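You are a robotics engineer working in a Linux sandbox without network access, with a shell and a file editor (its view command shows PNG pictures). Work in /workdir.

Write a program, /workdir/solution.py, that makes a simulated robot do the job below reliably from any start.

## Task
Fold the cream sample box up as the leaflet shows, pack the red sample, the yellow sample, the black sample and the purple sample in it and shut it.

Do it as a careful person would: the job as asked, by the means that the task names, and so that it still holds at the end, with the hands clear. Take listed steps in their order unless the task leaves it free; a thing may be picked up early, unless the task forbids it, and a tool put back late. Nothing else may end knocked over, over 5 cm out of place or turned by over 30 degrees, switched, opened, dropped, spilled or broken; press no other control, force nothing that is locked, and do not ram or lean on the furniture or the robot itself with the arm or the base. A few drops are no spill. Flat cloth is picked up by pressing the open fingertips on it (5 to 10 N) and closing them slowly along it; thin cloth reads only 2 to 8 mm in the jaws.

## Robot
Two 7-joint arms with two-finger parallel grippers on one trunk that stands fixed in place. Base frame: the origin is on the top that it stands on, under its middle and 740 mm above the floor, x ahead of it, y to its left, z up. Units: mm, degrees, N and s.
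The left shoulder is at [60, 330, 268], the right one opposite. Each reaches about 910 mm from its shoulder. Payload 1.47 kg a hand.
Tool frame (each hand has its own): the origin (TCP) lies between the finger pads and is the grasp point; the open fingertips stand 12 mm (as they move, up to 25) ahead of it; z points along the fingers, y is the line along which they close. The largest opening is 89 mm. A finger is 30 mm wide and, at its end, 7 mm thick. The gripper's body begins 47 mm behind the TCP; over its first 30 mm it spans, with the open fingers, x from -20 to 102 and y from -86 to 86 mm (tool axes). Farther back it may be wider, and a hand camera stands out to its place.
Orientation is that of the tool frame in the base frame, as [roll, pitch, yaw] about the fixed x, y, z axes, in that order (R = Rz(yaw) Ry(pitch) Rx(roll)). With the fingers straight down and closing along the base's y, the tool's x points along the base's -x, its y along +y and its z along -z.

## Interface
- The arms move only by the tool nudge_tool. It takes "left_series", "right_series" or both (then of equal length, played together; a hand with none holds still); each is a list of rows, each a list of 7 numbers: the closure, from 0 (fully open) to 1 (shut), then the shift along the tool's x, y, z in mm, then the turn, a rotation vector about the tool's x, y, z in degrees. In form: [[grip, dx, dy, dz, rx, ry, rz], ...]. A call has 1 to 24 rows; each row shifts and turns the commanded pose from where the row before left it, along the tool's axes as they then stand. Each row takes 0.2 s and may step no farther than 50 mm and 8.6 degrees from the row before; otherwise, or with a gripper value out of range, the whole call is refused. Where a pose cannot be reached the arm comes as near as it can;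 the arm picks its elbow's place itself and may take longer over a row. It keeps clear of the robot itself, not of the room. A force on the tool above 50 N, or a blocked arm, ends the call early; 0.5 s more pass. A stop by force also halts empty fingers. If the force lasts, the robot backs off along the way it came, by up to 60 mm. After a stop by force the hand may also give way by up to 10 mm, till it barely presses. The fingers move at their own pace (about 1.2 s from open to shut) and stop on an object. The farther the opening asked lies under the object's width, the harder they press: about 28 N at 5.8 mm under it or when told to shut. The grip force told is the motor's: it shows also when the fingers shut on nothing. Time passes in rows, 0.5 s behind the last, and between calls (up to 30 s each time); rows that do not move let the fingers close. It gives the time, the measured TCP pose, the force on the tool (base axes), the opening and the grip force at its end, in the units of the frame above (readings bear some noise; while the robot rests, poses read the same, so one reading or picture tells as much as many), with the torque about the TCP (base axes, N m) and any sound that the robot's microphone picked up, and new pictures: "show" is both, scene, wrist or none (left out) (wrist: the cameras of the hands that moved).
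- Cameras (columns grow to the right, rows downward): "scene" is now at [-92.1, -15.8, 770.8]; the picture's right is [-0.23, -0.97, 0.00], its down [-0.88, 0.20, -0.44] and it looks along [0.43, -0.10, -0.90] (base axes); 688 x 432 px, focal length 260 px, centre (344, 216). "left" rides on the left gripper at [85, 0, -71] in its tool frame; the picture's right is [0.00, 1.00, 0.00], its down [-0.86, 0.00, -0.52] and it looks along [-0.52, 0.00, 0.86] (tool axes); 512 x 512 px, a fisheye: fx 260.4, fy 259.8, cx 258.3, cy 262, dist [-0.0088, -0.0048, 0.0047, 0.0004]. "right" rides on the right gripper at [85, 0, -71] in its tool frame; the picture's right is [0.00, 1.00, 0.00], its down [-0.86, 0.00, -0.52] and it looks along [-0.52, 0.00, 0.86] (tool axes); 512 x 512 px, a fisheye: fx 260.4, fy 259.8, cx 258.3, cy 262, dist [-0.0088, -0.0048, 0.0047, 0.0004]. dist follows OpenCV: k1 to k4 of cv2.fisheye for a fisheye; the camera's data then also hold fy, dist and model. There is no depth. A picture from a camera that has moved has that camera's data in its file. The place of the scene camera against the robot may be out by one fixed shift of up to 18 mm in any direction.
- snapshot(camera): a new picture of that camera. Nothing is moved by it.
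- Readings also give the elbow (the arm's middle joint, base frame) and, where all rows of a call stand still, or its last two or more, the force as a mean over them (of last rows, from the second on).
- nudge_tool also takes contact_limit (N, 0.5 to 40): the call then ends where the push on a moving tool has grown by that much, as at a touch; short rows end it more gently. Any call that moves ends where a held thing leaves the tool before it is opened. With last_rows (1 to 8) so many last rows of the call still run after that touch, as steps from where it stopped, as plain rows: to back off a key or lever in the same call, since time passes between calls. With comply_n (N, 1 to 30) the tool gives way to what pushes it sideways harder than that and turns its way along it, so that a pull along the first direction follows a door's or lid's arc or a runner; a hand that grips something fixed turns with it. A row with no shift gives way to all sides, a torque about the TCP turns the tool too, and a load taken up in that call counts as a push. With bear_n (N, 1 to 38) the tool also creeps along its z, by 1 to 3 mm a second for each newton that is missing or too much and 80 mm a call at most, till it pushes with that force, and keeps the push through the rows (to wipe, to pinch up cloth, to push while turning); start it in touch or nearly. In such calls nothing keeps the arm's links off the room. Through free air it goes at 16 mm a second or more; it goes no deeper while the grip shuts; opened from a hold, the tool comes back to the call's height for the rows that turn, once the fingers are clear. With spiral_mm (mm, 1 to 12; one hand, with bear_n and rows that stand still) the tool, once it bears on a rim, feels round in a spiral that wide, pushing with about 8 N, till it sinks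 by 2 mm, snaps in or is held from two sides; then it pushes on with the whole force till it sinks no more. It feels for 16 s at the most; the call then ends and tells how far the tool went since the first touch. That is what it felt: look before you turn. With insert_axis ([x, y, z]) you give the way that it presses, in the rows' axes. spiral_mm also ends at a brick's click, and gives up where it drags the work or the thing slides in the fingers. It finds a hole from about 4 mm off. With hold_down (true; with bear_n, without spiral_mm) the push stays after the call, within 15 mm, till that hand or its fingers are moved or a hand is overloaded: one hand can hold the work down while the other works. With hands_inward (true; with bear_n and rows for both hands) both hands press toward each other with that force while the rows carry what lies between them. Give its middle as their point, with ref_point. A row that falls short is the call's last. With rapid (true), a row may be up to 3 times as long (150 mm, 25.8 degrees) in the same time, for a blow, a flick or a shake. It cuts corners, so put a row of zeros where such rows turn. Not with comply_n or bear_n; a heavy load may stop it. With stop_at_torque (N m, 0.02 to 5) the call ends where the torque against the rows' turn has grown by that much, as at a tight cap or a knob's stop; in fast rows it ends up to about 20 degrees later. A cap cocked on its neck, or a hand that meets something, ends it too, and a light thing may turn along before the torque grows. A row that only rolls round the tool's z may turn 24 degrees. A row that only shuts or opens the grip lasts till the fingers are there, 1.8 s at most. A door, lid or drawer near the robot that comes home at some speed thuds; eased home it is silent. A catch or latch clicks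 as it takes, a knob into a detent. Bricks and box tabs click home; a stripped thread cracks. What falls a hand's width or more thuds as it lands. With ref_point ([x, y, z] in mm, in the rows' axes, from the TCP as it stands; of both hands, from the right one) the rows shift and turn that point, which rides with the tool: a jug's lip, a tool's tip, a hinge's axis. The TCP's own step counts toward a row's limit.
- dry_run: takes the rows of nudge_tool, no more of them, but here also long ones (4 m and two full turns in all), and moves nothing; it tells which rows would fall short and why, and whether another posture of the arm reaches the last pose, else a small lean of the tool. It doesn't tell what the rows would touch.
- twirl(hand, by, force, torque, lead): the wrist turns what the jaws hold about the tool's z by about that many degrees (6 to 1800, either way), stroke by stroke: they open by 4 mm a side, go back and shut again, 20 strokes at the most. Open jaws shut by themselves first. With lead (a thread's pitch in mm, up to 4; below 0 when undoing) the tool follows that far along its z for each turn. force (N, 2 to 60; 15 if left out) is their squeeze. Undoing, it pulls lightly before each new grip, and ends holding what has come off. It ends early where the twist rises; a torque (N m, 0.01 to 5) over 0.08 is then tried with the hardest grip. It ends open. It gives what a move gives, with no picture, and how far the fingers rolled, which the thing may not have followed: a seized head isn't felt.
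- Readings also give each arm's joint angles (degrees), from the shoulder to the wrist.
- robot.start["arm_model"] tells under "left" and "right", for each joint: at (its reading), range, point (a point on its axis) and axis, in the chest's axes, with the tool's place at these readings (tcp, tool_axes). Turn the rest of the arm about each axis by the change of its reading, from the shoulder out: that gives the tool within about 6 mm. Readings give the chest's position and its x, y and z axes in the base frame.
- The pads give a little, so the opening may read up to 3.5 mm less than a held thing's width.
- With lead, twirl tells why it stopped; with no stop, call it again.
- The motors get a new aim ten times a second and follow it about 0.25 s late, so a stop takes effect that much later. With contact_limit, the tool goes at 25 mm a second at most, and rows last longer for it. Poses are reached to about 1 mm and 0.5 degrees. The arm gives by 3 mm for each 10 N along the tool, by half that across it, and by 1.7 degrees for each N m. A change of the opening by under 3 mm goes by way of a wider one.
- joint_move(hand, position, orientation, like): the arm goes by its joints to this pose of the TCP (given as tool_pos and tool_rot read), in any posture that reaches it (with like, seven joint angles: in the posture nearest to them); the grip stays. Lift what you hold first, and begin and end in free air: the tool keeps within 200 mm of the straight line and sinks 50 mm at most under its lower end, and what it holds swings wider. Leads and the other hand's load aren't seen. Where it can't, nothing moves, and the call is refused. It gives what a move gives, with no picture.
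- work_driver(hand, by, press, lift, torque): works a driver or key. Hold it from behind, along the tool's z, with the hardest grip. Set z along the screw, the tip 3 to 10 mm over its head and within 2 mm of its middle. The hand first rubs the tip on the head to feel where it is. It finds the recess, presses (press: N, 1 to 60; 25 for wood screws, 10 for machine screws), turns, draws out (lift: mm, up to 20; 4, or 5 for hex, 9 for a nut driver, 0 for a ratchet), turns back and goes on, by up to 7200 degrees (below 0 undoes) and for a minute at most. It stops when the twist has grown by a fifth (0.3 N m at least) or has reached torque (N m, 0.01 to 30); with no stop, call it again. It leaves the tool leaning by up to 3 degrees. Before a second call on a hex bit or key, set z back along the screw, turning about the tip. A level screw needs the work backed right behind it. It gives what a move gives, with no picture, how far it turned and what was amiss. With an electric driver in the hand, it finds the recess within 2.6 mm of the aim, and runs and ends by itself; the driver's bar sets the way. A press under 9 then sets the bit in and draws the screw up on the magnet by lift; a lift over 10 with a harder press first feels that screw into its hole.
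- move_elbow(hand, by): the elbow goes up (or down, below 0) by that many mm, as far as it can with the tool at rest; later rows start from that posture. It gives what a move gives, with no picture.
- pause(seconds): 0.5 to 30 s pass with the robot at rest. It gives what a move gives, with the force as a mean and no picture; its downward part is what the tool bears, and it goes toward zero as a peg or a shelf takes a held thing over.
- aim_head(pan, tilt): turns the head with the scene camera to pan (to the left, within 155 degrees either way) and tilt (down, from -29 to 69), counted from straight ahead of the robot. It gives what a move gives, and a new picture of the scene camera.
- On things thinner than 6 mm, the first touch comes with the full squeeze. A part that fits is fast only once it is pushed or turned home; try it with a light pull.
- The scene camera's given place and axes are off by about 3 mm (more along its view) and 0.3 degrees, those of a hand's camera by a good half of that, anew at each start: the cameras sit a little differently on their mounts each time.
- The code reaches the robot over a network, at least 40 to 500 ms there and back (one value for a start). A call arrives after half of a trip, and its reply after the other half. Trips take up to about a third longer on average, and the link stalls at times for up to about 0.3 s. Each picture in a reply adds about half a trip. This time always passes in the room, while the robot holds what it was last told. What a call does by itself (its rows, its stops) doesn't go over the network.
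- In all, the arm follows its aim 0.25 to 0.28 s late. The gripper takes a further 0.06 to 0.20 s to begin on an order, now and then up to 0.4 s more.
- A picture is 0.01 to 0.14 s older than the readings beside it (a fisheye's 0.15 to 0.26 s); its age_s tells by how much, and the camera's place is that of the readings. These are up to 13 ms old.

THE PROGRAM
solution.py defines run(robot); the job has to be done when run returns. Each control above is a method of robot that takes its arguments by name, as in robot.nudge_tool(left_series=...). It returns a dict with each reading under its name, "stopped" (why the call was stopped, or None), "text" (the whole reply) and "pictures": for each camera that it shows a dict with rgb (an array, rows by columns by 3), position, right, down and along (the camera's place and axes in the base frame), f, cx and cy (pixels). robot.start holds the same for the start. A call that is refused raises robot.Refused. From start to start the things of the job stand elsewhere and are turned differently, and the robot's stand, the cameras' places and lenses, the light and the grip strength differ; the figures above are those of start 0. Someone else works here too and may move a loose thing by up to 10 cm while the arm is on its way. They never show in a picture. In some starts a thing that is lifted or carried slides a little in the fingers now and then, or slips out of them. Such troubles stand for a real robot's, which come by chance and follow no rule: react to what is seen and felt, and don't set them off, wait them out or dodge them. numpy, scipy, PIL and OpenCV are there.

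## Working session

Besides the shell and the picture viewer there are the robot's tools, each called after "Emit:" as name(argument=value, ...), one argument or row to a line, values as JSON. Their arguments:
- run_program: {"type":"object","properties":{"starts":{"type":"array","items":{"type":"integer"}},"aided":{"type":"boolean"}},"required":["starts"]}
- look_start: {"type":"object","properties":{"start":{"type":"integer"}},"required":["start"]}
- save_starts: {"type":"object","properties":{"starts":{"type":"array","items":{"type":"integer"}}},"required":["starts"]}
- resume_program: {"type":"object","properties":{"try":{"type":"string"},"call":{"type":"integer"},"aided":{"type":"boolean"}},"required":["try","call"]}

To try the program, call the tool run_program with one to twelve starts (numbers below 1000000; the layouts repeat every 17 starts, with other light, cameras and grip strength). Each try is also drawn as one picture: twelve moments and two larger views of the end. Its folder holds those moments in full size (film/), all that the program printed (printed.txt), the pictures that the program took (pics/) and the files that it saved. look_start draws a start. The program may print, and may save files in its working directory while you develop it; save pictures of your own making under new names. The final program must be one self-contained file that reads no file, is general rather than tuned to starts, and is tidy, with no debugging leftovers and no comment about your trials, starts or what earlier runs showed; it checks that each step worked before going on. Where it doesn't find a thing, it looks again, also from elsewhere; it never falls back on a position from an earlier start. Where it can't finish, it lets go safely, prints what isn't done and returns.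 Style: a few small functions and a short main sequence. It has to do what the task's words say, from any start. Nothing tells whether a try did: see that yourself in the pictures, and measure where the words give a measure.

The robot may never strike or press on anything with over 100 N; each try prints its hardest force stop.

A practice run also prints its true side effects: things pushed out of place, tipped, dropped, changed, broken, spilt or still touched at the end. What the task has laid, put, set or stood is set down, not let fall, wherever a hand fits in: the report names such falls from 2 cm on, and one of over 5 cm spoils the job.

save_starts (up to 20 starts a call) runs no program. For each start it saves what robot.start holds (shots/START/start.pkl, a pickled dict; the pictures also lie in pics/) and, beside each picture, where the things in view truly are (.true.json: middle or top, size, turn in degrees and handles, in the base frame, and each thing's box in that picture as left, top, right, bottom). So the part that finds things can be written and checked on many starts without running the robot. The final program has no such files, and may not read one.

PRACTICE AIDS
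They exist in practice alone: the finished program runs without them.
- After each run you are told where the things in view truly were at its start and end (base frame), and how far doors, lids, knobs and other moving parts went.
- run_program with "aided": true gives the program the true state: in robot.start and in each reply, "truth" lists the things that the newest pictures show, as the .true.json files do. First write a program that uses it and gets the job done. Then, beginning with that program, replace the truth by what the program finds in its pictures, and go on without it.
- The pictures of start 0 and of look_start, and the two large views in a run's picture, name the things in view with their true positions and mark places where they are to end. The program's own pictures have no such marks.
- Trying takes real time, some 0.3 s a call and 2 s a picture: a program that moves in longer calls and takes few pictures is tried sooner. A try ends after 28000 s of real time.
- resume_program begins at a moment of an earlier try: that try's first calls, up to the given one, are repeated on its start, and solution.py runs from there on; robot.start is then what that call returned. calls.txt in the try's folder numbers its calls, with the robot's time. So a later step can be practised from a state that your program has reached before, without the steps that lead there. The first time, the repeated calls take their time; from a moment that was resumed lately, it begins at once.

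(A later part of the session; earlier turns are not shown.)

```bash
cd /workdir; cat /tmp/o1.py; grep -h "LOOK\|BEGIN\|SAMPLE\|SLIDE" runs/081_start13/log.txt | sed -e 's/|.*//' | cut -c1-110 | tail -52; dev/lg 082_start14 'left side' 1 | tail -n 6 | cut -c1-220
```

```text
exec(open('/workdir/dev/off.py').read())
D=full_truth(views(sys.argv[1]));print([d['n'] for d in D])
sel=[d for d in D if d['n'] in map(int,sys.argv[2:])]
sheet([overlay(d) for d in sel]+[overlay(d,d['true'][0],d['tf'],True) for d in sel],len(sel),'/tmp/s.png')
   LOOK ['l', 'r'] moved 1.9 err [-0.5  0.4 -0.2] 
===== BEGIN right lid wing r23  [ 147.7 -174.5  330.9]
   LOOK ['l', 'r'] moved 0.2 err [-0.6  0.2 -0.2] 
   LOOK ['l', 'r'] moved 1.9 err [-0.6  0.4 -0.2] 
===== BEGIN right lid wing r23  [ 148.1 -176.3  330.7]
   LOOK ['l', 'r'] moved 0.5 err [-0.5  0.1 -0.1] 
   LOOK ['l', 'r'] moved 2.4 err [-0.6  0.5 -0.4] 
===== BEGIN right lid wing r23  [ 148.7 -179.1  330.8]
   LOOK ['l', 'r'] moved 0.1 err [-0.6  0.4 -0.4] 
   LOOK ['r'] moved 0.8 err [-0.9  0.8 -0.1] 
   LOOK ['l', 'r'] moved 1.9 err [ 0.   0.3 -0.4] 
===== BEGIN left lid wing l13  [ 150.2 -178.1  330.9]
   LOOK ['r', 'l'] moved 1.0 err [-0.8  0.  -0.2] 
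   LOOK ['l'] moved 1.2 err [ 0.  -0.8 -0.3] 
   LOOK ['r', 'l'] moved 4.7 err [-1.  -0.2 -0. ] 
===== BEGIN lid flap l9  [ 145.4 -177.7  330.8]
   LOOK ['r', 'l'] moved 2.7 err [1.5 0.2 0.5] 
   LOOK ['l'] moved 3.2 err [-1.2 -0.1 -0.1] 
   LOOK ['r', 'l'] moved 2.9 err [0.6 0.9 0.1] 
===== SLIDE left [87.   0.  46.6] [0. 1. 0.] [ 297.6 -163.5  301. ]
   LOOK ['l'] moved 0.7 err [0.8 0.8 0.5] 
   LOOK ['l'] moved 3.7 err [-0.7  0.1 -0.3] 
===== BEGIN back wall l19  [ 294.1 -164.3  300.5]
   LOOK ['r', 'l'] moved 1.9 err [-1.4 -1.2 -0.8] 
   LOOK ['l'] moved 9.0 err [ -1.1 -10.5  -0.6] 
   LOOK ['r', 'l'] moved 7.9 err [-1.1 -1.6 -0.2] 
===== BEGIN red sample l92 red sample [ 291.2 -164.1  300.8]
   LOOK ['l'] moved 6.8 err [-1.3 -8.4  0.1] 
   SAMPLE red 0.0 [314. 255.   8.] ([314.0, 256.0, 18.0], 0)
   LOOK ['l'] moved 2.7 err [-1.7 -5.6  0.1] 
   SAMPLE red 1.8 [ 293. -123.    3.] ([295.0, -121.0, 13.0], 0)
===== BEGIN yellow sample l36 yellow sample [ 287.5 -165.7  301. ]
   LOOK ['l'] moved 4.9 err [ 0.1 -0.9 -0.1] 
   SAMPLE yellow 3.0 [242. 288.   8.] ([245.0, 289.0, 18.0], 0)
   LOOK ['l'] moved 1.4 err [-0.7 -0.8 -0.4] 
   SAMPLE yellow 1.9 [ 332. -183.    3.] ([333.0, -182.0, 13.0], 0)
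===== BEGIN black sample l73 black sample [ 291.9 -166.   300.3]
   LOOK ['l'] moved 1.1 err [-0.9 -2.1 -0.6] 
   SAMPLE black 0.0 [281. 189.   8.] ([281.0, 188.0, 18.0], 0)
   LOOK ['l'] moved 0.8 err [-0.3 -1.5 -0.3] 
   SAMPLE black 2.5 [ 251. -150.    3.] ([253.0, -150.0, 13.0], 0)
===== SLIDE right [-87.    0.   46.6] [ 0. -1.  0.] [ 306.6 -166.8  230.4]
   LOOK ['r'] moved 3.4 err [1.4 1.2 0.1] 
   LOOK ['r'] moved 3.2 err [-0.9  1.1  0.3] 
===== BEGIN purple sample r39 purple sample [ 306.7 -163.7  230.8]
   LOOK ['r'] moved 3.8 err [ 2.  -1.4 -0.4] 
   SAMPLE purple 3.0 [212. 219.   8.] ([212.0, 220.0, 18.0], 0)
   LOOK ['r'] moved 3.0 err [-1.1 -1.5 -0.3] 
   SAMPLE purple 3.0 [ 263. -171.    3.] ([262.0, -173.0, 13.0], 0)
===== BEGIN lid r17  [ 305.  -162.   230.4]
   LOOK ['l', 'r'] moved 1.7 err [ 0.5 -0.8 -0.7] 
   LOOK ['l', 'r'] moved 1.0 err [-0.4  0.7  0.1] 
#47 {'r': 3} t=95.3 l tip[39.5 0.5 4.9] e[-0.1 6.7 11.6] F[5. -1.2 27.5] g0.0/18.1 r tip[-150.1 0.6 1.7] e[0.2 0.6 0.2] F[-0.2 0.3 0. ] g0.0/18.1 T 
#48 {'r': 19} t=100.0 l tip[39.5 0.5 4.9] e[-0.1 6.7 11.6] F[4.7 -2.1 27.3] g0.0/19.0 r tip[-76.6 -1.5 21.9] e[-5.1 -1.5 7.1] F[-7.1 7. 16. ] g0.0/19.3 T Lbe=-15 Lfe=-15 Ls=143 [230. -81. 169.4]
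#49 pause {'seconds': 4} t=104.8 l tip[39.5 0.5 4.9] e[-0.1 6.7 11.6] F[4.9 -2.6 27.9] g0.0/18.5 r tip[-74.8 -1.6 19.6] e[-3.3 -1.6 4.8] F[-4.8 3.7 10.8] g0.0/19.1 T Lbe=-31 Lfe=-31 Ls=148 [230. -80.8 169.4]
#50 {'r': 7} t=107.1 l tip[39.4 0.4 4.9] e[-0.2 6.7 11.6] F[5.2 -2.8 27.2] g0.0/19.1 r tip[-137.7 -0.8 66.1] e[-0.3 -0.8 -0.2] F[0.2 0.7 0.4] g0.0/18.5 T Lbe=-13 Lfe=-13 Ls=85 [230. -81. 169.4]
#51 {'l': 5, 'r': 5} t=108.9 l tip[38.4 1. 111. ] e[-1.1 0.5 -0. ] F[0.1 0.8 1. ] g0.0/20.4 r tip[-136.7 -2.1 110.1] e[0.9 -1.4 -0.5] F[0.6 -0.6 0.2] g0.0/18.5 T [230. -79. 169.4] LOOK ['l', 'r'] moved 1.8 err [-0. -0.6 
===== #21 r5 Ls=88/85 Lfe=-20/-13 Lbe=-20/-13
```

```bash
cd /workdir; ls; wc -l src/*.py dev/*.py; cat src/a_geometry.py src/b_vision.py
```

```text
__pycache__
dev
pics
runs
shots
solution.py
src
start0
   144 src/a_geometry.py
   169 src/b_vision.py
   219 src/c_hands.py
   269 src/d_folding.py
    99 src/e_packing.py
   143 src/f_planning.py
   179 src/g_job.py
    10 dev/data.py
   115 dev/debug.py
     8 dev/ed.py
    59 dev/exp.py
    30 dev/lib0.py
    58 dev/lib1.py
    29 dev/lib2.py
     1 dev/model.py
    32 dev/off.py
   258 dev/ops.py
     1 dev/t1.py
    16 dev/t_backwall.py
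    26 dev/t_close.py
    19 dev/t_prep.py
    22 dev/util.py
  1906 total
"""Folds the cream sample box, packs the four samples in it and shuts it.

Lengths are mm and angles degrees. The box frame lies under the middle of the base panel,
with x to the right, y toward the lid and z up.
"""
import re
from collections import Counter, namedtuple
from contextlib import suppress
from functools import partial

import cv2
import numpy as np
from scipy import ndimage
from scipy.spatial.transform import Rotation

X, Y, Z = np.eye(3)


# ---------------------------------------------------------------- geometry

def unit(v):
    return np.asarray(v, float) / np.linalg.norm(v)


def cs(angle):
    return np.array([np.cos(np.radians(angle)), np.sin(np.radians(angle))])


def wrap(angle):
    return (angle + 180) % 360 - 180


def pose(rotation, position):
    m = np.eye(4)
    m[:3, :3], m[:3, 3] = rotation, position
    return m


def turn(axis, angle):
    return cv2.Rodrigues(np.radians(angle) * np.asarray(axis, float))[0]


def placed(place):
    """The frame of a place (x, y, yaw) on the table, or of each of many."""
    x, y, yaw = np.moveaxis(place, -1, 0)
    (c, s), o = cs(yaw), 0 * x
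    return np.moveaxis([[c, -s, o, x], [s, c, o, y], [o, o, o + 1, o], [o, o, o, o + 1]], (0, 1), (-2, -1))


def carry(m, points):
    return np.asarray(points) @ m[:3, :3].T + m[:3, 3]


def heading(v):
    return np.degrees(np.arctan2(v[..., 1], v[..., 0]))


def axes(along, across):
    z = unit(along)
    x = unit(across - z * np.dot(across, z))
    return np.column_stack([x, np.cross(z, x), z])


def project(cam, points):
    x, y, z = ((points - cam['position']) @ np.array([cam['right'], cam['down'], cam['along']]).T).T
    if cam.get('model') == 'fisheye':
        r = np.hypot(x, y) + 1e-9
        a = np.minimum(np.arctan2(r, z), 1.5)
        scale = a * np.polyval([*cam['dist'][::-1], 1], a * a) / r
    else:
        scale = 1 / np.maximum(z, 1e-3)
    return np.column_stack([cam['cx'] + cam['f'] * x * scale, cam['cy'] + cam.get('fy', cam['f']) * y * scale])


def corrected(cam, offset):
    """A camera's data after a shift and a turn along its own axes."""
    own = np.column_stack([cam['right'], cam['down'], cam['along']])
    right, down, along = (own @ turn(offset[3:], 1)).T
    return {**cam, 'position': cam['position'] + own @ offset[:3], 'right': right, 'down': down, 'along': along}


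def shadow(eye, points, height=0.0):
    """Where the rays from the eye through the points meet a level plane."""
    rays = points - eye
    return (eye + rays * ((height - eye[2]) / np.minimum(rays[..., 2:], -1e-3)))[..., :2]


# ---------------------------------------------------------------- the blank

def both_halves(half):
    return half + [(-x, y) for x, y in half[::-1]]


def blank():
    """name: (parent, point on the hinge, direction away from the hinge, outline), lying flat."""
    panels = {
        'base': (None, (0, 0), Y, both_halves([(87.5, -66.5), (87.5, 66.5)])),
        'front wall': ('base', (0, -66.5), -Y, both_halves([(87.7, -111.5), (87.7, -66.5)])),
        'wall top': ('front wall', (0, -111.5), -Y, both_halves([(83, -118.3), (83, -111.5)])),
        'inner wall': ('wall top', (0, -118.3), -Y, both_halves([(81, -163), (83.7, -118.3)])),
        'back wall': ('base', (0, 66.5), Y, both_halves([(87, 66.5), (87, 111.6)])),
        'lid': ('back wall', (0, 111.6), Y, both_halves([(82, 111.6), (82, 234.1)])),
        'flap': ('lid', (0, 234.1), Y, both_halves([(77, 234.1), (66, 271.6)])),
    }
    for s in (1, -1):
        for name, parent, hinge, out, outline in (
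                ('side', 'base', (86.5, 0), s * X, [(86.5, -64), (131.3, -64), (131.3, 64), (86.5, 64)]),
                ('front ear', ('side', s), (110, -63.2), -Y,
                 [(89, -122.2), (119.5, -122.2), (129.7, -102), (129.7, -63.2), (89, -63.2)]),
                ('back ear', ('side', s), (110, 63.2), Y,
                 [(89, 63.2), (129.7, 63.2), (129.7, 97), (119.5, 115.8), (89, 115.8)]),
                ('wing', 'lid', (82, 188), s * X,
                 [(82, 117.5), (94, 121.5), (106, 134.5), (119.2, 158.5), (119.2, 214), (82, 228.3)])):
            panels[name, s] = (parent, (s * hinge[0], hinge[1]), out, [(s * x, y) for x, y in outline][::s])
    return {name: (parent, np.array([*hinge, 1.5]), out, np.array([(x, y, 1.5) for x, y in outline]))
            for name, (parent, hinge, out, outline) in panels.items()}


PANELS = blank()


def panel_frames(place, folds):
    frames = {None: placed(place)}
    for name, (parent, hinge, out, _) in PANELS.items():
        r = turn((out[1], -out[0], 0), folds.get(name, 0))
        frames[name] = frames[parent] @ pose(r, hinge - r @ hinge)
    return frames


def outlines(place, folds):
    frames = panel_frames(place, folds)
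    return [carry(frames[name], panel[3]) for name, panel in PANELS.items()]


def rim_marks(outline):
    """Evenly spread points on an outline, with the direction of the edge at each."""
    marks = []
    for a, b in zip(outline, np.roll(outline, -1, 0)):
        n = int(np.linalg.norm(b - a) / 6)
        marks += [(a + (b - a) * k / n, unit(b - a)) for k in range(1, n)]
    return np.array(marks).transpose(1, 0, 2)


RIMS = {name: rim_marks(panel[3]) for name, panel in PANELS.items()}


# ---------------------------------------------------------------- seeing

CARD_TINT = np.array([0.215, -0.05])    # log(R/G), log(B/G) of the card less those of the table
MOUNT_DOUBT = {'scene': [10, 10, 10, 0.3, 0.3, 0.3], 'left': [2, 2, 3, 0.2, 0.2, 0.2], 'right': [2, 2, 3, 0.2, 0.2, 0.2]}
FEET = [(0, 0, 60), (-80, 0, 60), (60, 330, 65), (60, -330, 65)]    # the camera post and the arms: x, y, radius
CELL, MAP_CORNER, MAP_SHAPE = 3.0, np.array([-250.0, -750.0]), (500, 350)
MAP_POINTS = np.pad(MAP_CORNER + CELL * np.indices(MAP_SHAPE)[::-1].reshape(2, -1).T, ((0, 0), (0, 1)))


def sample(image, pixels):
    pixels = pixels.astype(np.float32)
    return cv2.remap(image, pixels[..., 0], pixels[..., 1], cv2.INTER_LINEAR)


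def table_tint(tint, usable):
    """The table's tint in a picture: the common green that has the card's tint beside it."""
    counts, edges, _ = np.histogram2d(*tint[usable].T, bins=np.arange(-0.6, 0.4, 0.01))
    counts = cv2.GaussianBlur(counts, (0, 0), 1)
    beside = np.roll(counts, tuple(-np.round(CARD_TINT / 0.01).astype(int)), (0, 1))
    return edges[list(np.unravel_index(np.argmax(counts * (beside + 1)), counts.shape))] + 0.005


class View:
    """One picture, sorted into card, table and the rest."""

    def __init__(self, name, cam, table=None):
        self.name, self.cam, self.eye = name, cam, np.asarray(cam['position'], float)
        rgb = cam['rgb'].astype(np.float32)
        logs = np.log(cv2.GaussianBlur(rgb, (0, 0), 0.9) + 1)
        light = logs[..., 1]
        tint, usable = logs[..., [0, 2]] - logs[..., [1]], (light > 2.6) & (rgb.max(2) < 253)
        self.table_tint = table_tint(tint, usable) if table is None else table
        self.tint = tint - self.table_tint.astype(np.float32)
        self.grey = cv2.GaussianBlur(rgb[..., 0] - 0.7 * float(np.exp(self.table_tint[0])) * rgb[..., 1], (0, 0), 0.7)
        table = usable & (np.linalg.norm(self.tint, axis=2) < 0.06)
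        self.light = light - (np.median(light[table]) if table.any() else 4.4)
        card = usable & (np.linalg.norm((self.tint - CARD_TINT + [0, 0.025]) / [0.065, 0.085], axis=2) < 1) & (self.light > -0.7)
        self.card, self.table = card.astype(np.float32), table.astype(np.float32)
        self.map_pixels = project(cam, MAP_POINTS).reshape(*MAP_SHAPE, 2)
        self.evidence = sample(self.card - self.table, self.map_pixels)

    def stencil(self, shapes, corner, size):
        """The shapes as this picture would show them on the table: 1 within, -1 close around."""
        within = np.zeros((size, size), np.uint8)
        for shape in shapes:
            cells = (shadow(self.eye, shape) - corner) / CELL
            cv2.fillConvexPoly(within, np.round(16 * np.clip(cells, -999, 999)).astype(np.int32), 1, shift=4)
        return 2 * within.astype(np.float32) - cv2.dilate(within, np.ones((13, 13), np.uint8))

    def matches(self, place, folds, reach):
        """How well the box fits when shifted from the place by each number of cells within reach."""
        half, pad = 120, 120 + reach
        col, row = np.round((place[:2] - MAP_CORNER) / CELL).astype(int)
        stencil = self.stencil(outlines(place, folds), MAP_CORNER + CELL * np.array([col - half, row - half]), 2 * half + 1)
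        window = cv2.getRectSubPix(self.evidence, (2 * pad + 1,) * 2, (float(col), float(row)))
        return cv2.matchTemplate(window, stencil, cv2.TM_CCORR)

    def rim(self, frames):
        """Per panel, the rim marks of its near face that have no card behind or before them."""
        shapes = [shadow(self.eye, carry(frames[name], p[3])).astype(np.float32) for name, p in PANELS.items()]
        found = {}
        for name, (points, tangents) in RIMS.items():
            m = frames[name]
            facing = unit(self.eye - carry(m, points.mean(0))) @ m[:3, 2]
            if abs(facing) < 0.2:
                continue
            points = points + 1.5 * np.sign(facing) * Z
            beyond = shadow(self.eye, carry(m, points + np.cross(tangents, Z) * 5 / abs(facing)))
            free = np.ones(len(points), bool)
            for shape in shapes:
                to, edge = beyond[:, None] - shape, np.roll(shape, -1, 0) - shape
                side = edge[:, 0] * to[..., 1] - edge[:, 1] * to[..., 0]
                free &= (side.min(1) < 0) & (side.max(1) > 0)
            found[name] = points[free], tangents[free]
        return found

    def edges(self, pixels, normals, reach):
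        """How far along each normal the card ends, or nan where no such edge shows."""
        steps = np.arange(-reach - 6, reach + 6.1, 0.5)
        lines = pixels[:, None] + normals[:, None] * steps[:, None]
        grey, card, light = (sample(image, lines) for image in (self.grey, self.card, self.light))
        at = lambda a, k: a[:, 12 + k:len(steps) - 12 + k]
        drop = (at(grey, -2) - at(grey, 2)) / (at(grey, -6) + 5)
        gate = (at(card, -6) > 0.5) & (at(card, 10) < 0.5) & (at(light, 10) > -0.75) & (drop > 0.1)
        best = np.argmax(drop * gate * np.exp(-(at(steps[None], 0) / (1.5 * reach)) ** 2), 1)
        rows, k = np.arange(len(best)), np.clip(best, 1, drop.shape[1] - 2)
        a, b, c = drop[rows, k - 1], drop[rows, k], drop[rows, k + 1]
        fine = np.clip((a - c) / np.minimum(2 * (a - 2 * b + c), -1e-6), -1, 1)
        return np.where(gate[rows, best], steps[12 + k] + 0.5 * fine, np.nan)


def search_box(views, place, folds, reach, turns):
    """The best fit and rough place of the box within reach (mm) and these turns; of near equals, the expected one."""
    cells = int(reach / CELL)
    best = (1.1 * sum(view.matches(place, folds, 0)[0, 0] for view in views), tuple(place))
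    for by in turns:
        trial = place + by * Z
        scores = sum(view.matches(trial, folds, cells) for view in views)
        row, col = np.unravel_index(np.argmax(scores), scores.shape)
        best = max(best, (scores.max(), tuple(trial + CELL * np.array([col - cells, row - cells, 0]))))
    return np.array(best[1])


def edge_misses(view, states, reach):
    """How far (px) the seen edges lie from those of the first state, and how far the other states move these."""
    rim = view.rim(states[0][0])

    def pixels(frames, offsets, ahead=0, out=0):
        marks = [carry(frames[name], p + ahead * t + out * np.cross(t, Z)) for name, (p, t) in rim.items()]
        return project(corrected(view.cam, offsets.get(view.name, np.zeros(6))), np.vstack(marks))

    here = pixels(*states[0])
    normals = (pixels(*states[0], ahead=1) - here)[:, ::-1] * [1, -1]
    normals *= np.sign(((pixels(*states[0], out=1) - here) * normals).sum(1))[:, None]
    normals /= np.linalg.norm(normals, axis=1)[:, None] + 1e-9
    rows = np.column_stack([view.edges(here, normals, reach)]
                           + [((pixels(*state) - here) * normals).sum(1) for state in states[1:]])
    return rows[np.isfinite(rows[:, 0])]


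def fit_box(views, place, folds, mounts=()):
    """Refines the place, the bent creases and the named cameras' offsets on the card's edges.

    Gives these and the doubt (mm) that is left of the place."""
    guess = np.concatenate([place, list(folds.values()), np.zeros(6 * len(mounts))])
    doubt = np.concatenate([[30, 30, 10], [4] * len(folds), *(MOUNT_DOUBT[name] for name in mounts)])

    def parts(s):
        return s[:3], dict(zip(folds, s[3:])), dict(zip(mounts, s[3 + len(folds):].reshape(-1, 6)))

    state = guess
    for reach in (10, 6, 3, 2, 2):
        trials = [parts(state + step) for step in np.vstack([0 * state, 0.1 * np.eye(len(state))])]
        states = [(panel_frames(p, f), offsets) for p, f, offsets in trials]
        rows = np.vstack([edge_misses(view, states, reach) for view in views])
        misses, slopes, step = rows[:, 0], 10 * rows[:, 1:], 0 * state
        for _ in range(5):
            weighted = slopes.T * 0.3 / (1 + ((misses - slopes @ step) / max(1.2, reach / 3)) ** 2)
            spread = np.linalg.inv(weighted @ slopes + np.diag(doubt ** -2.0))
            step = spread @ (weighted @ misses + (guess - state) / doubt ** 2)
        state = state + step
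    return *parts(state), np.sqrt(spread[0, 0] + spread[1, 1] + spread[2, 2])


class Ground:
    """The table top as the hand cameras saw it: where it ends, and where other things stand on it."""

    def __init__(self, views, shapes):
        table = sum(cv2.morphologyEx(view.evidence, cv2.MORPH_CLOSE, np.ones((5, 5))) < -0.5 for view in views) > 0
        own = np.zeros(MAP_SHAPE, np.uint8)
        for shape in shapes:
            cv2.fillConvexPoly(own, np.round((shape[:, :2] - MAP_CORNER) / CELL).astype(np.int32), 1)
        own = ndimage.binary_dilation(own, iterations=5)
        for x, y, radius in FEET:
            own |= np.linalg.norm(MAP_POINTS - [x, y, 0], axis=1).reshape(MAP_SHAPE) < radius + 35
        free = ndimage.binary_propagation(own, mask=own | table)
        top = cv2.fillConvexPoly(np.zeros(MAP_SHAPE, np.uint8),
                                 cv2.convexHull(cv2.findNonZero(np.uint8(free & table))), 1) > 0
        things = ndimage.binary_opening(top & ~free, iterations=4)
        self.inside = CELL * (ndimage.distance_transform_edt(top) - ndimage.distance_transform_edt(~top))
        self.clear = CELL * (ndimage.distance_transform_edt(~things) - ndimage.distance_transform_edt(things))


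def at_points(plan, points):
    """The values of a map at the points."""
    cells = np.clip(np.round((points[..., :2] - MAP_CORNER) / CELL), 0, np.subtract(MAP_SHAPE[::-1], 1)).astype(int)
    return plan[cells[..., 1], cells[..., 0]]
```

```bash
cd /workdir; cat src/c_hands.py src/d_folding.py
```

```text
# ---------------------------------------------------------------- the hands

WRIST = 250    # how far behind the TCP the wrist's middle lies


class Trouble(Exception):
    """Something went otherwise than it should."""


class Lost(Trouble):
    """A thing is not where it should be."""


class Spot(namedtuple('Spot', 'tool grip')):
    """A pose of the tool with a closure of the fingers."""

    def shifted(self, by):
        return Spot(pose(self.tool[:3, :3], self.tool[:3, 3] + by), self.grip)

    def at_height(self, z):
        return self.shifted((z - self.tool[2, 3]) * Z)

    def within(self, frame):
        return Spot(frame @ self.tool, self.grip)

    def row_to(self, other):
        spin = Rotation.from_matrix(self.tool[:3, :3].T @ other.tool[:3, :3]).as_rotvec(degrees=True)
        return np.array([other.grip, *(other.tool - self.tool)[:3, 3] @ self.tool[:3, :3], *spin])

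    def spread(self, path, step):
        """The path from here, as spots that are one row apart."""
        spots = []
        for a, b in zip([self, *path], path):
            row = a.row_to(b)
            count = int(max(np.linalg.norm(row[1:4]) / step, np.linalg.norm(row[4:]) / 8) - 1e-3) + 1
            spots += [Spot(a.tool @ pose(turn(row[4:], share), share * row[1:4]), np.interp(share, [0, 1], [a.grip, b.grip]))
                      for share in np.arange(1, count + 1) / count]
        return spots


def splay(gap):
    return np.arcsin((gap / 2 - 8) / 55)


def closure(gap):
    return float(np.clip((40.15 - np.degrees(splay(gap))) / 48.7, 0, 1)) if gap > 0 else 1.0


def finger(point, along=-Z, camera=Y, gap=0, touch=(0, 0)):
    """The spot that brings the fingers' end to a point; touch is the place across that end."""
    r = axes(along, np.asarray(camera, float))
    return Spot(pose(r, point - r @ [*touch, 55 * np.cos(splay(gap)) - 30]), closure(gap))


class Hand:
    def __init__(self, arms, name, side):
        self.arms, self.name, self.side = arms, name, side
        self.shoulder = np.add(arms.reply['arm_model'][name]['point'][0], arms.reply['chest position'])[:2]
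        self.aim, self.holding, self.anchor = Spot(self.tool(), 0.0), False, None

    def reading(self, what):
        return np.array(self.arms.reply[f'{self.name}_{what}'])

    def tool(self):
        rotation = Rotation.from_euler('xyz', self.reading('tool_rot'), degrees=True).as_matrix()
        return pose(rotation, self.reading('tool_pos'))

    def tip(self):
        return carry(self.tool(), 24 * Z)

    def here(self):
        return self.arms.local(Spot(self.tool(), self.aim.grip))

    def force(self):
        return self.reading('force') @ self.arms.frame[:3, :3]

    def posture(self, tools):
        """For poses of the tool: the wrist as seen from the shoulder, and the camera's roll from that line."""
        wrist = tools[..., :2, 3] - WRIST * tools[..., :2, 2] - self.shoulder
        return wrist, wrap(heading(tools[..., :2, 0]) - heading(wrist))

    def rows(self, spots):
        rows = [a.row_to(b).tolist() for a, b in zip([self.aim, *spots], spots)]
        self.aim, self.anchor = spots[-1], None
        return {self.name + '_series': rows}

    def go(self, *path, **options):
        self.arms.move({self: path}, **options)

    def touch(self, spot):
        """Goes slowly toward a spot, till it is there or meets something."""
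        with suppress(Trouble):
            self.go(spot, step=2, contact_limit=4)

    def bear(self, spot, force):
        """Shifts the aim from a spot till the fingers meet this force, and gives that shift."""
        outward = unit([*self.tip()[:2] - self.shoulder, 0]) @ self.arms.frame[:3, :3]
        give = 0.33 * np.eye(3) + 0.14 * (np.outer(outward, Z) + np.outer(Z, outward))    # of the arm, in mm per N
        shift, missing = np.zeros(3), 0.7 * force
        for _ in range(6):
            shift -= give @ missing
            self.go(spot.shifted(shift), step=2)
            missing = force - self.force()
            if (spot.tool - self.here().tool)[:3, 3] @ unit(force) > 12:
                raise Trouble('the fingers meet nothing')
            if np.linalg.norm(missing) < 3.5:
                break
        return shift

    def press(self, spot, force):
        """Holds the box down at a spot, with a slight push toward the other hand."""
        self.go(spot.shifted(6 * Z), step=30)
        self.bear(spot, force * (Z - 0.2 * unit(spot.tool[:3, 2] * [1, 1, 0])))
        self.anchor = self.tip()

    def open_to(self, gap, holding=False):
        self.holding = holding
        self.arms.call('nudge_tool', **self.rows([Spot(self.aim.tool, closure(gap))]))
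        return self.reading('finger_gap')

    def swing(self, start, end):
        """Spots between two that lean alike, in an arc round the shoulder and with the wrist within its range."""
        tools = self.arms.frame @ [start.tool, end.tool]
        wrists, rolls = self.posture(tools)
        sweep, reaches = wrap(np.diff(heading(wrists))[0]), np.linalg.norm(wrists, axis=1)
        for share in np.linspace(0, 1, 25):
            r = turn(Z, share * (sweep + rolls[1] - rolls[0])) @ tools[0, :3, :3]
            wrist = np.interp(share, [0, 1], reaches) * cs(heading(wrists[0]) + share * sweep)
            yield self.arms.local(Spot(pose(r, [*self.shoulder + wrist + WRIST * r[:2, 2], start.tool[2, 3]]), start.grip))

    def jump(self, spot, like=None):
        """Goes by the joints, into the posture with the wrist untwisted and the elbow up and clear of the walls."""
        goal = spot.within(self.arms.frame)
        wrist, roll = self.posture(goal.tool)
        inward = -self.side * heading(wrist)
        swivel = np.clip(inward + 20, 0, 55) * np.interp(np.linalg.norm(wrist), [400, 520], [1, 0])
        like = [inward - swivel, -10, swivel, 140, 0, 55, self.side * roll] if like is None else like
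        if np.linalg.norm(self.aim.row_to(goal)[1:]) > 1:
            self.arms.call('joint_move', hand=self.name, position=goal.tool[:3, 3].tolist(), like=np.array(like).tolist(),
                           orientation=Rotation.from_matrix(goal.tool[:3, :3]).as_euler('xyz', degrees=True).tolist())
            self.aim = Spot(goal.tool, self.aim.grip)
        if goal.grip != self.aim.grip:
            self.arms.call('nudge_tool', **self.rows([goal]))

    def home(self):
        return self.arms.local(Spot(finger((*self.shoulder + [400, 0], 300), camera=X).tool, self.aim.grip))

    def face_front(self):
        """Turns an arm that points far out to the side round its base, so that no part of it rises meanwhile."""
        by = self.side * heading(self.posture(self.tool())[0]) - 15
        if by > 20:
            about = placed([*self.shoulder, -self.side * by]) @ placed([*-self.shoulder, 0])
            self.jump(self.arms.local(self.aim.within(about)), self.reading('joint angles') + by * np.eye(7)[0])


class Arms:
    """Both hands. Spots are given in the frame of the box's place."""

    def __init__(self, robot):
        self.robot, self.reply, self.place, self.clicked = robot, robot.start, np.array([250.0, 0, 0]), False
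        self.hands = (Hand(self, 'left', 1), Hand(self, 'right', -1))

    @property
    def frame(self):
        return placed(self.place)

    def local(self, spot):
        return spot.within(np.linalg.inv(self.frame))

    def call(self, control, **arguments):
        """Uses a control. The box's place follows a hand that holds it down, since the arms give."""
        self.reply = getattr(self.robot, control)(**arguments)
        self.clicked |= bool(re.search('heard.*click', self.reply['text']))
        for hand in self.hands:
            if hand.anchor is not None:
                self.place, hand.anchor = self.place + (hand.tip() - hand.anchor) * [1, 1, 0], hand.tip()
            short = f'{hand.name} hand out of reach' in self.reply['text']
            if self.reply['stopped'] or short or ('bear_n' in arguments and hand.name + '_series' in arguments):
                hand.aim = Spot(hand.tool(), hand.aim.grip)
        if self.reply['stopped']:
            raise Trouble(self.reply['stopped'])

    def move(self, paths, step=40, **options):
        """Takes hands along their paths. Card that slides from between open fingers stops the robot, but not the move."""
        ahead = {hand: [spot.within(self.frame) for spot in path] for hand, path in paths.items()}
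        still = {hand: [self.local(hand.aim)] for hand in self.hands if hand not in paths}
        while any(ahead.values()):
            ahead = {hand: hand.aim.spread(path, step) for hand, path in ahead.items()}
            count, series = min(24, max(map(len, ahead.values()))), {}
            for hand, spots in ahead.items():
                series |= hand.rows((spots + (spots[-1:] or [hand.aim]) * count)[:count])
            try:
                self.call('nudge_tool', **series, **options)
            except Trouble as stop:
                slid = re.search(r'row (\d+).*left the tool', str(stop))
                if not slid or any(hand.holding for hand in paths):
                    raise
                count = int(slid[1]) - 1
                self.move(still, step=2)
            ahead = {hand: spots[count:] for hand, spots in ahead.items()}

    def wait(self, seconds):
        self.call('pause', seconds=seconds)

    def jump(self, spots):
        """Brings each hand to its spot; a hand with none goes out of the way. Hands that bar each other first part."""
        def in_turn(spots):
            goals = {hand: spots.get(hand) or hand.home() for hand in self.hands}
            for hand in sorted(goals, key=lambda h: h.side * (h.tool() - goals[h].within(self.frame).tool)[1, 3]):
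                hand.jump(goals[hand])

        try:
            in_turn(spots)
        except self.robot.Refused:
            self.move({hand: [hand.here().shifted(40 * hand.side * self.frame[1, :3])] for hand in self.hands})
            in_turn({})
            in_turn(spots)


# ---------------------------------------------------------------- folding

# A way gives the spots that each hand must reach, what the hands then do, and the worker if only one will do.
Way = namedtuple('Way', 'holder worker act hand', defaults=[None])
# A step's outcomes are the angles that it may leave its creases at, first those of success.
Step = namedtuple('Step', 'title ways outcomes')
SIDES = {1: 'right', -1: 'left'}


def holds(point, away, lean=0.2):
    """The spots at which a hand can hold the card down at a point while it leans away from the other hand."""
    spots = [finger((*point, 3), -Z - lean * away, camera) for camera in (away, np.cross(away, Z), np.cross(Z, away))]
    return [spot.shifted(abs(spot.tool[2, :2]) @ [15, 4] * Z) for spot in spots]


def edge_finger(name):
    """A panel's length, and the spot with the shut fingers' narrow side at (out, up) from its crease."""
    _, hinge, out, outline = PANELS[name]
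    return ((outline - hinge) @ out).max(), lambda a, b: finger(hinge + a * out + b * Z, camera=out, touch=(-15, 0))


def start_edge(hand, name):
    """Bends a flat panel up by friction on its edge, so that it stays off the table."""
    (length, at), out = edge_finger(name), PANELS[name][2]
    for _ in range(3):
        hand.go(at(length + 6, 5))
        hand.go(at(length + 4, -1), step=2)
        shift = hand.bear(at(length, -1.5), 12 * out + 3 * Z)
        hand.go(*(at(*(length + shift @ out) * cs(a) + [0, shift[2] - 1.5]) for a in range(3, 40, 3)), step=6)
        lifted = np.linalg.norm(hand.force()) > 1.5
        hand.go(at(length + 4, 0.6 * length), step=12)
        if lifted:
            return
    raise Trouble('the edge slips off the fingers')


def fold_up(job, holder, worker, hold, name, over):
    """Folds a panel up from the table, and beyond upright, since it springs back."""
    holder.press(hold, 28)
    job.look(worker)
    length, at = edge_finger(name)
    if job.folds.get(name, 0) < 20:
        start_edge(worker, name)

    def under(a, clear=1.5):
        return at(*(length - np.interp(a, [0, 30, 70], [5, 6, 12])) * cs(a) + clear * cs(a - 90))

    worker.go(at(length + 4, 0.6 * length), at(length + 4, 0), step=20)
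    worker.go(*map(under, (3, 6, 10, 15, 21, 28, 36, 45, 55, 66, 78, *range(90, over, 12))), under(over, 0.5), step=8)
    job.wait(4)
    worker.go(*(under(a, 3) for a in np.linspace(over, 0.6 * over - 15, 5)[1:]), at(0.8 * length, length + 20), step=20)


def folding_up(title, name, over, success, point, away):
    length, at = edge_finger(name)
    return Step(title, [Way([hold], [at(length + 10, 0), at(12 - length, 12)],
                            partial(fold_up, hold=hold, name=name, over=over))
                        for hold in holds(point, away)], [success, {name: 35}, {name: 0}])


def ear_finger(side, end, camera, angle):
    """The spot at which the shut fingers have swung an ear in by this angle."""
    c, s = cs(angle)
    normal = np.array([side * c, end * s, 0])
    point = [side * (86.5 - 38 * s), end * (63.2 + 38 * c), 13] + normal * (abs(normal) @ [8, 15, 0] + 1.5)
    return finger(point, -Z - 0.2 * side * X, camera)


def swing_ear(job, holder, worker, hold, at, over, righting):
    holder.press(hold, 16)
    job.look(worker)
    worker.go(at(-65).shifted(45 * Z), at(-65), step=25)
    worker.go(*map(at, np.linspace(-65, over, 16)[1:]), step=14)
    job.wait(4)
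    worker.go(*map(at, np.linspace(over, 60, 5)[1:]), at(60).shifted(50 * Z), *righting[:2], step=25)
    worker.go(*righting[1:], step=6)


def folding_ear(side, end):
    """An ear's step. Swinging it in bends the side out, so the fingers end by pushing that upright."""
    (name, over), ways = (('front ear', side), 155) if end < 0 else (('back ear', side), 151), []
    for camera in (Y, -Y):
        at = partial(ear_finger, side, end, camera)
        righting = [finger((side * x, 25 * end, z), -Z - 0.2 * side * X, camera)
                    for x, z in ((112, 63), (112, 35), (95, 35), (95, 35), (108, 35))]
        ways += [Way([hold], [at(-65), at(20), at(110)], partial(swing_ear, hold=hold, at=at, over=over, righting=righting))
                 for hold in holds((-45 * side, -28 * end), -side * X)]
    return Step(f'{SIDES[side]} {name[0]}', ways, [{name: angle} for angle in (90, -20)])


def front_pad(camera, point, tilt, gap, pad=1):
    """The spot with the end of the outer pad (or with pad -1 the inner one) at (out, up) from the front crease."""
    return finger((0, -66.5 - point[0], 1.5 + point[1]), (0, *cs(tilt - 90)), camera, gap, (0, pad * camera[0] * gap / 2))


def start_inner_wall(hand, at):
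    """Bends the inner wall up by its edge with the outer pad, while the inner one keeps the wall top down."""
    arc = ((4, 5, 0.5), (8, 6, -2.5), (14, 6.5, -3), (20, 7, -2), (28, 7.5, 0), (36, 7.5, 2), (45, 7.5, 4), (55, 7.5, 6), (65, 7, 7))
    hand.go(at((103, 60), 2, 50), at((103, 14), 2, 50), step=20)
    hand.go(at((103, 2), 2, 50), at((103, -1.5), 4, 50), step=6)
    hand.go(at((96, -1.5), 4, 50), at((93, -1.5), 4, 50), step=6)
    for part in (arc[:3], arc[3:6], arc[6:]):
        hand.go(*(at((48.5, -1.3) + (48 - depth) * cs(a), tilt, 50) for a, depth, tilt in part), step=9)
    lifted = np.linalg.norm(hand.force()) > 1.5
    hand.go(at((80, 42), 7, 50), at((100, 30), 7, 50), step=20)
    if not lifted:
        raise Trouble('the edge slips off the fingers')


def raise_front(job, hand, at):
    """Stands the inner wall up between the open fingers, grips it, and draws the front wall up by it."""
    hand.go(at((100, 30), 7, 50), at((102, 1), 7, 50), step=15)
    hand.go(*(at(point, 7, 50) for point in ((95, 1), (90, 2), (86.5, 10), (82, 17))), step=6)
    hand.go(*(at(point, 7, 50) for point in ((77, 22), (70, 26), (64, 27.5), (56.5, 26.5))), step=10)
    hand.go(at((53, 22), 4, 25), *[at((51, 22), 0, 0)] * 3, step=10)
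    hand.holding = True
    if hand.reading('finger_gap') < 0.8:
        raise Trouble('the inner wall is not between the fingers')
    hand.go(*(at(45 * cs(a) + 6.8 * cs(20 + a * 5 / 6) + 19 * cs(90 + tilt) - [1.5 * cs(a)[0], 0], -tilt, 0)
              for a, tilt in zip(np.linspace(8, 92, 9), np.linspace(0, 12, 9))), step=10)
    job.wait(2)
    hand.holding = False
    hand.go(at((30, 75), 0, 40), at((50, 80), 7, 50), at((50, 115), 7, 50), step=15)


def roll_front(hand, at):
    """Rolls the inner wall over and down with the inner pad, till the fingers straddle the double wall."""
    def on_inner(wall, top, inner, along, clear):
        return 45 * cs(wall) + 6.8 * cs(wall + top) + along * cs(wall + inner) + clear * cs(wall + inner - 90)

    def closing(inner, along, tilt):
        point = on_inner(88, 42, inner, along, 1.5)
        return at(point, tilt, (3.1 - point[0]) / cs(tilt)[0], -1)

    hand.go(at((62, 110), 15, 50, -1), at(on_inner(45, 15, 40, 36, 12), 15, 50, -1), step=20)
    stations = ((45, 15, 40, 36), (65, 20, 50, 36), (85, 25, 60, 37), (89, 35, 75, 38))
    hand.go(*(at(on_inner(*station, 5), 15, 50, -1) for station in stations), closing(90, 38, 15), step=8)
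    hand.go(closing(105, 36, 12), closing(120, 33, 9), closing(135, 28, 6), step=5)
    hand.go(closing(150, 24, 3), closing(165, 21, 1), closing(180, 20, 0), step=3)


def latch_front(job, presser, pincher, top, pinch):
    """Presses the double wall down while the other hand nips it, till the tabs click into their slots."""
    pincher.go(pinch(0, 30, 15), pinch(1, 26, 15), step=10)
    job.move({pincher: [pinch(1, 5, 13)]}, step=4)
    presser.go(presser.here().at_height(95), top.shifted(14 * Z), step=30)
    job.clicked = False
    for loose, firm in ((9, 5.5), (9, 3), (11, 7)):
        pincher.open_to(loose)
        presser.press(top, 30)
        pincher.open_to(firm)
        presser.go(presser.here().shifted(2 * Z), step=0.6)
        if job.clicked:
            break
    presser.go(top.shifted(30 * Z))
    pincher.open_to(34)
    if not job.clicked:
        raise Trouble('the tabs have not clicked home')


def fold_front(job, holder, worker, hold, top, at, pinch):
    holder.press(hold, 28)
    job.look(worker)
    if not job.folds.get('front wall'):
        start_inner_wall(worker, at)
        raise_front(job, worker, at)
    roll_front(worker, at)
    latch_front(job, holder, worker, top, pinch)


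def folding_front():
    ways = []
    for camera, side in ((X, 1), (X, -1), (-X, 1), (-X, -1)):
        def pinch(share, z, gap, camera=camera, side=side):
            return finger((60 * side * share, -63, z), camera=camera, gap=gap)

        at = partial(front_pad, camera)
        for outlook in (Y, -side * X):
            hold = next(spot for spot in holds((0, 44), Y, 0.45) if spot.tool[:3, 0] @ outlook > 0.5)
            top = next(spot for spot in holds((-68 * side, -60), -side * X, 0.45)
                       if spot.tool[:3, 0] @ outlook > 0.5).shifted(48 * Z)
            ways.append(Way([hold, top], [at((103, 0), 4, 50), pinch(1, 10, 13)],
                            partial(fold_front, hold=hold, top=top, at=at, pinch=pinch)))
    outcomes = ((89, 87, 93), (58, 40, 55), (44, 13, 23), (0, 8, 11), (0, 0, 0))
    return Step('front wall', ways, [dict(zip(('front wall', 'wall top', 'inner wall'), angles)) for angles in outcomes])


def wing_finger(side, angle, gap=0, back=0):
    """The spot that grips a wing of the lid when the back wall is raised by this angle."""
    slant = 50 + 0.82 * angle
    point = [66.5, 1.5] + (112 - angle / 50) * cs(angle) + 18 * cs(angle + 90) + back * cs(slant)
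    return finger((82.3 * side, *point), (0, *-cs(slant)), (0, *cs(slant - 90)), gap)


def raise_back(job, holder, worker, hold, at):
    holder.press(hold, 18)
    job.look(worker)
    worker.go(at(0, 28, 70), at(0, 28), step=20)
    if worker.open_to(0, holding=True) < 0.5:
        raise Trouble('the wing is not between the fingers')
    worker.go(*map(at, np.linspace(0, 91, 14)[1:]), step=18)
    job.wait(3)
    worker.go(at(80), at(68), at(58), at(48), step=25)
    worker.open_to(28)
    worker.go(at(48, 28, 60), step=20)


def folding_back():
    fingers = {side: partial(wing_finger, side) for side in (1, -1)}
    return Step('back wall', [Way([hold], [at(0, 28, 70), at(0), at(45), at(91)], partial(raise_back, hold=hold, at=at))
                              for side, at in fingers.items() for hold in holds((-30 * side, -16), -side * X, 0.25)],
                [{'back wall': angle} for angle in (42, 15, 0)])


def folding_stages():
    """The leaflet's steps; those of one stage may come in any order."""
    return [[folding_up(f'{SIDES[s]} side', ('side', s), 157, {('side', s): 88, ('front ear', s): -20, ('back ear', s): -20},
                        (-40 * s, 0), -s * X) for s in SIDES],
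            [folding_ear(s, -1) for s in SIDES],
            [folding_front()],
            [folding_ear(s, 1) for s in SIDES],
            [folding_up('lid flap', 'flap', 102, {'flap': 58}, (0, 148), -Y)]
            + [folding_up(f'{SIDES[s]} lid wing', ('wing', s), 156, {('wing', s): 90}, (-35 * s, 185), -s * X) for s in SIDES],
            [folding_back()]]


def front_finger(point, lean):
    return finger((0, *point), (0, *cs(lean - 90)), -Y, touch=(-15, 0))


def lid_finger(wall, lid, along, lean, below=0):
    """The spot with the shut fingers on the lid's outside, for these slopes of the back wall and the lid."""
    point = [66.5, 1.5 - below] + 45.1 * cs(wall) + along * cs(lid) + 1.5 * cs(lid - 90)
    return finger((0, *point), (0, *cs(-lean - 90)), Y, touch=(-15, 0))


def shut_lid(job, front, back):
    """One hand backs the box and then tucks the flap in; the other swings the lid over and presses it down."""
    def on_lid(slope, below=5):
        return lid_finger(90, slope, 20, 180 - slope, below)

    def on_flap(slope, flap, depth):
        return front_finger([66.5, 46.5] + 122.5 * cs(slope) + 20 * cs(slope + flap)
                            + (1.5 - depth) * cs(slope + flap - 90), 12)

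    front.go(front_finger((-78, 70), 28), front_finger((-74, 25), 28), step=25)
    front.go(front_finger((-68.5, 25), 28), step=4)
    back.go(lid_finger(33, 31, 124, 0, -60), lid_finger(33, 31, 124, 0, 18), step=30)
    back.go(*(lid_finger(wall, lid, 124, 0, 18) for wall, lid in ((42, 44), (50, 55), (60, 70), (68, 85))),
            *(lid_finger(*s) for s in ((70, 92, 60, 5), (80, 110, 60, 5), (88, 125, 50, 10), (90, 138, 35, 18), (90, 148, 25, 24))),
            step=10)
    back.go(on_lid(154, 0), on_lid(154), step=2.5)
    front.go(front_finger((-95, 40), 28), front_finger((-95, 90), 20), on_flap(154, 58, -14), step=20)
    front.go(on_flap(155, 58, 0), step=6)
    for slope, flap, depth in ((156, 72, 1), (157, 87, 2), (158, 100, 3), (162, 98, 3), (165, 96, 3), (167, 94, 3)):
        job.move({front: [on_flap(slope, flap, depth)], back: [on_lid(slope)]}, step=3)
    front.go(on_flap(167, 95, -10).shifted(3 * Z), step=4)
    back.go(*map(on_lid, np.linspace(167, 183, 9)[1:]), step=2)
    job.wait(5)
    back.go(on_lid(180, -3), on_lid(180, -20), step=4)


def shutting():
    way = Way([front_finger((-80, 25), 28), front_finger((-55, 60), 12)],
              [lid_finger(33, 31, 124, 0, 18), lid_finger(90, 154, 20, 26), lid_finger(90, 183, 20, -3)], shut_lid)
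    return Step('lid', [way], [dict(zip(('back wall', 'lid', 'flap'), angles))
                               for angles in ((88, 93, 86), (88, 70, 70), (50, 50, 60), (45, 25, 58), (42, 0, 58))])
```

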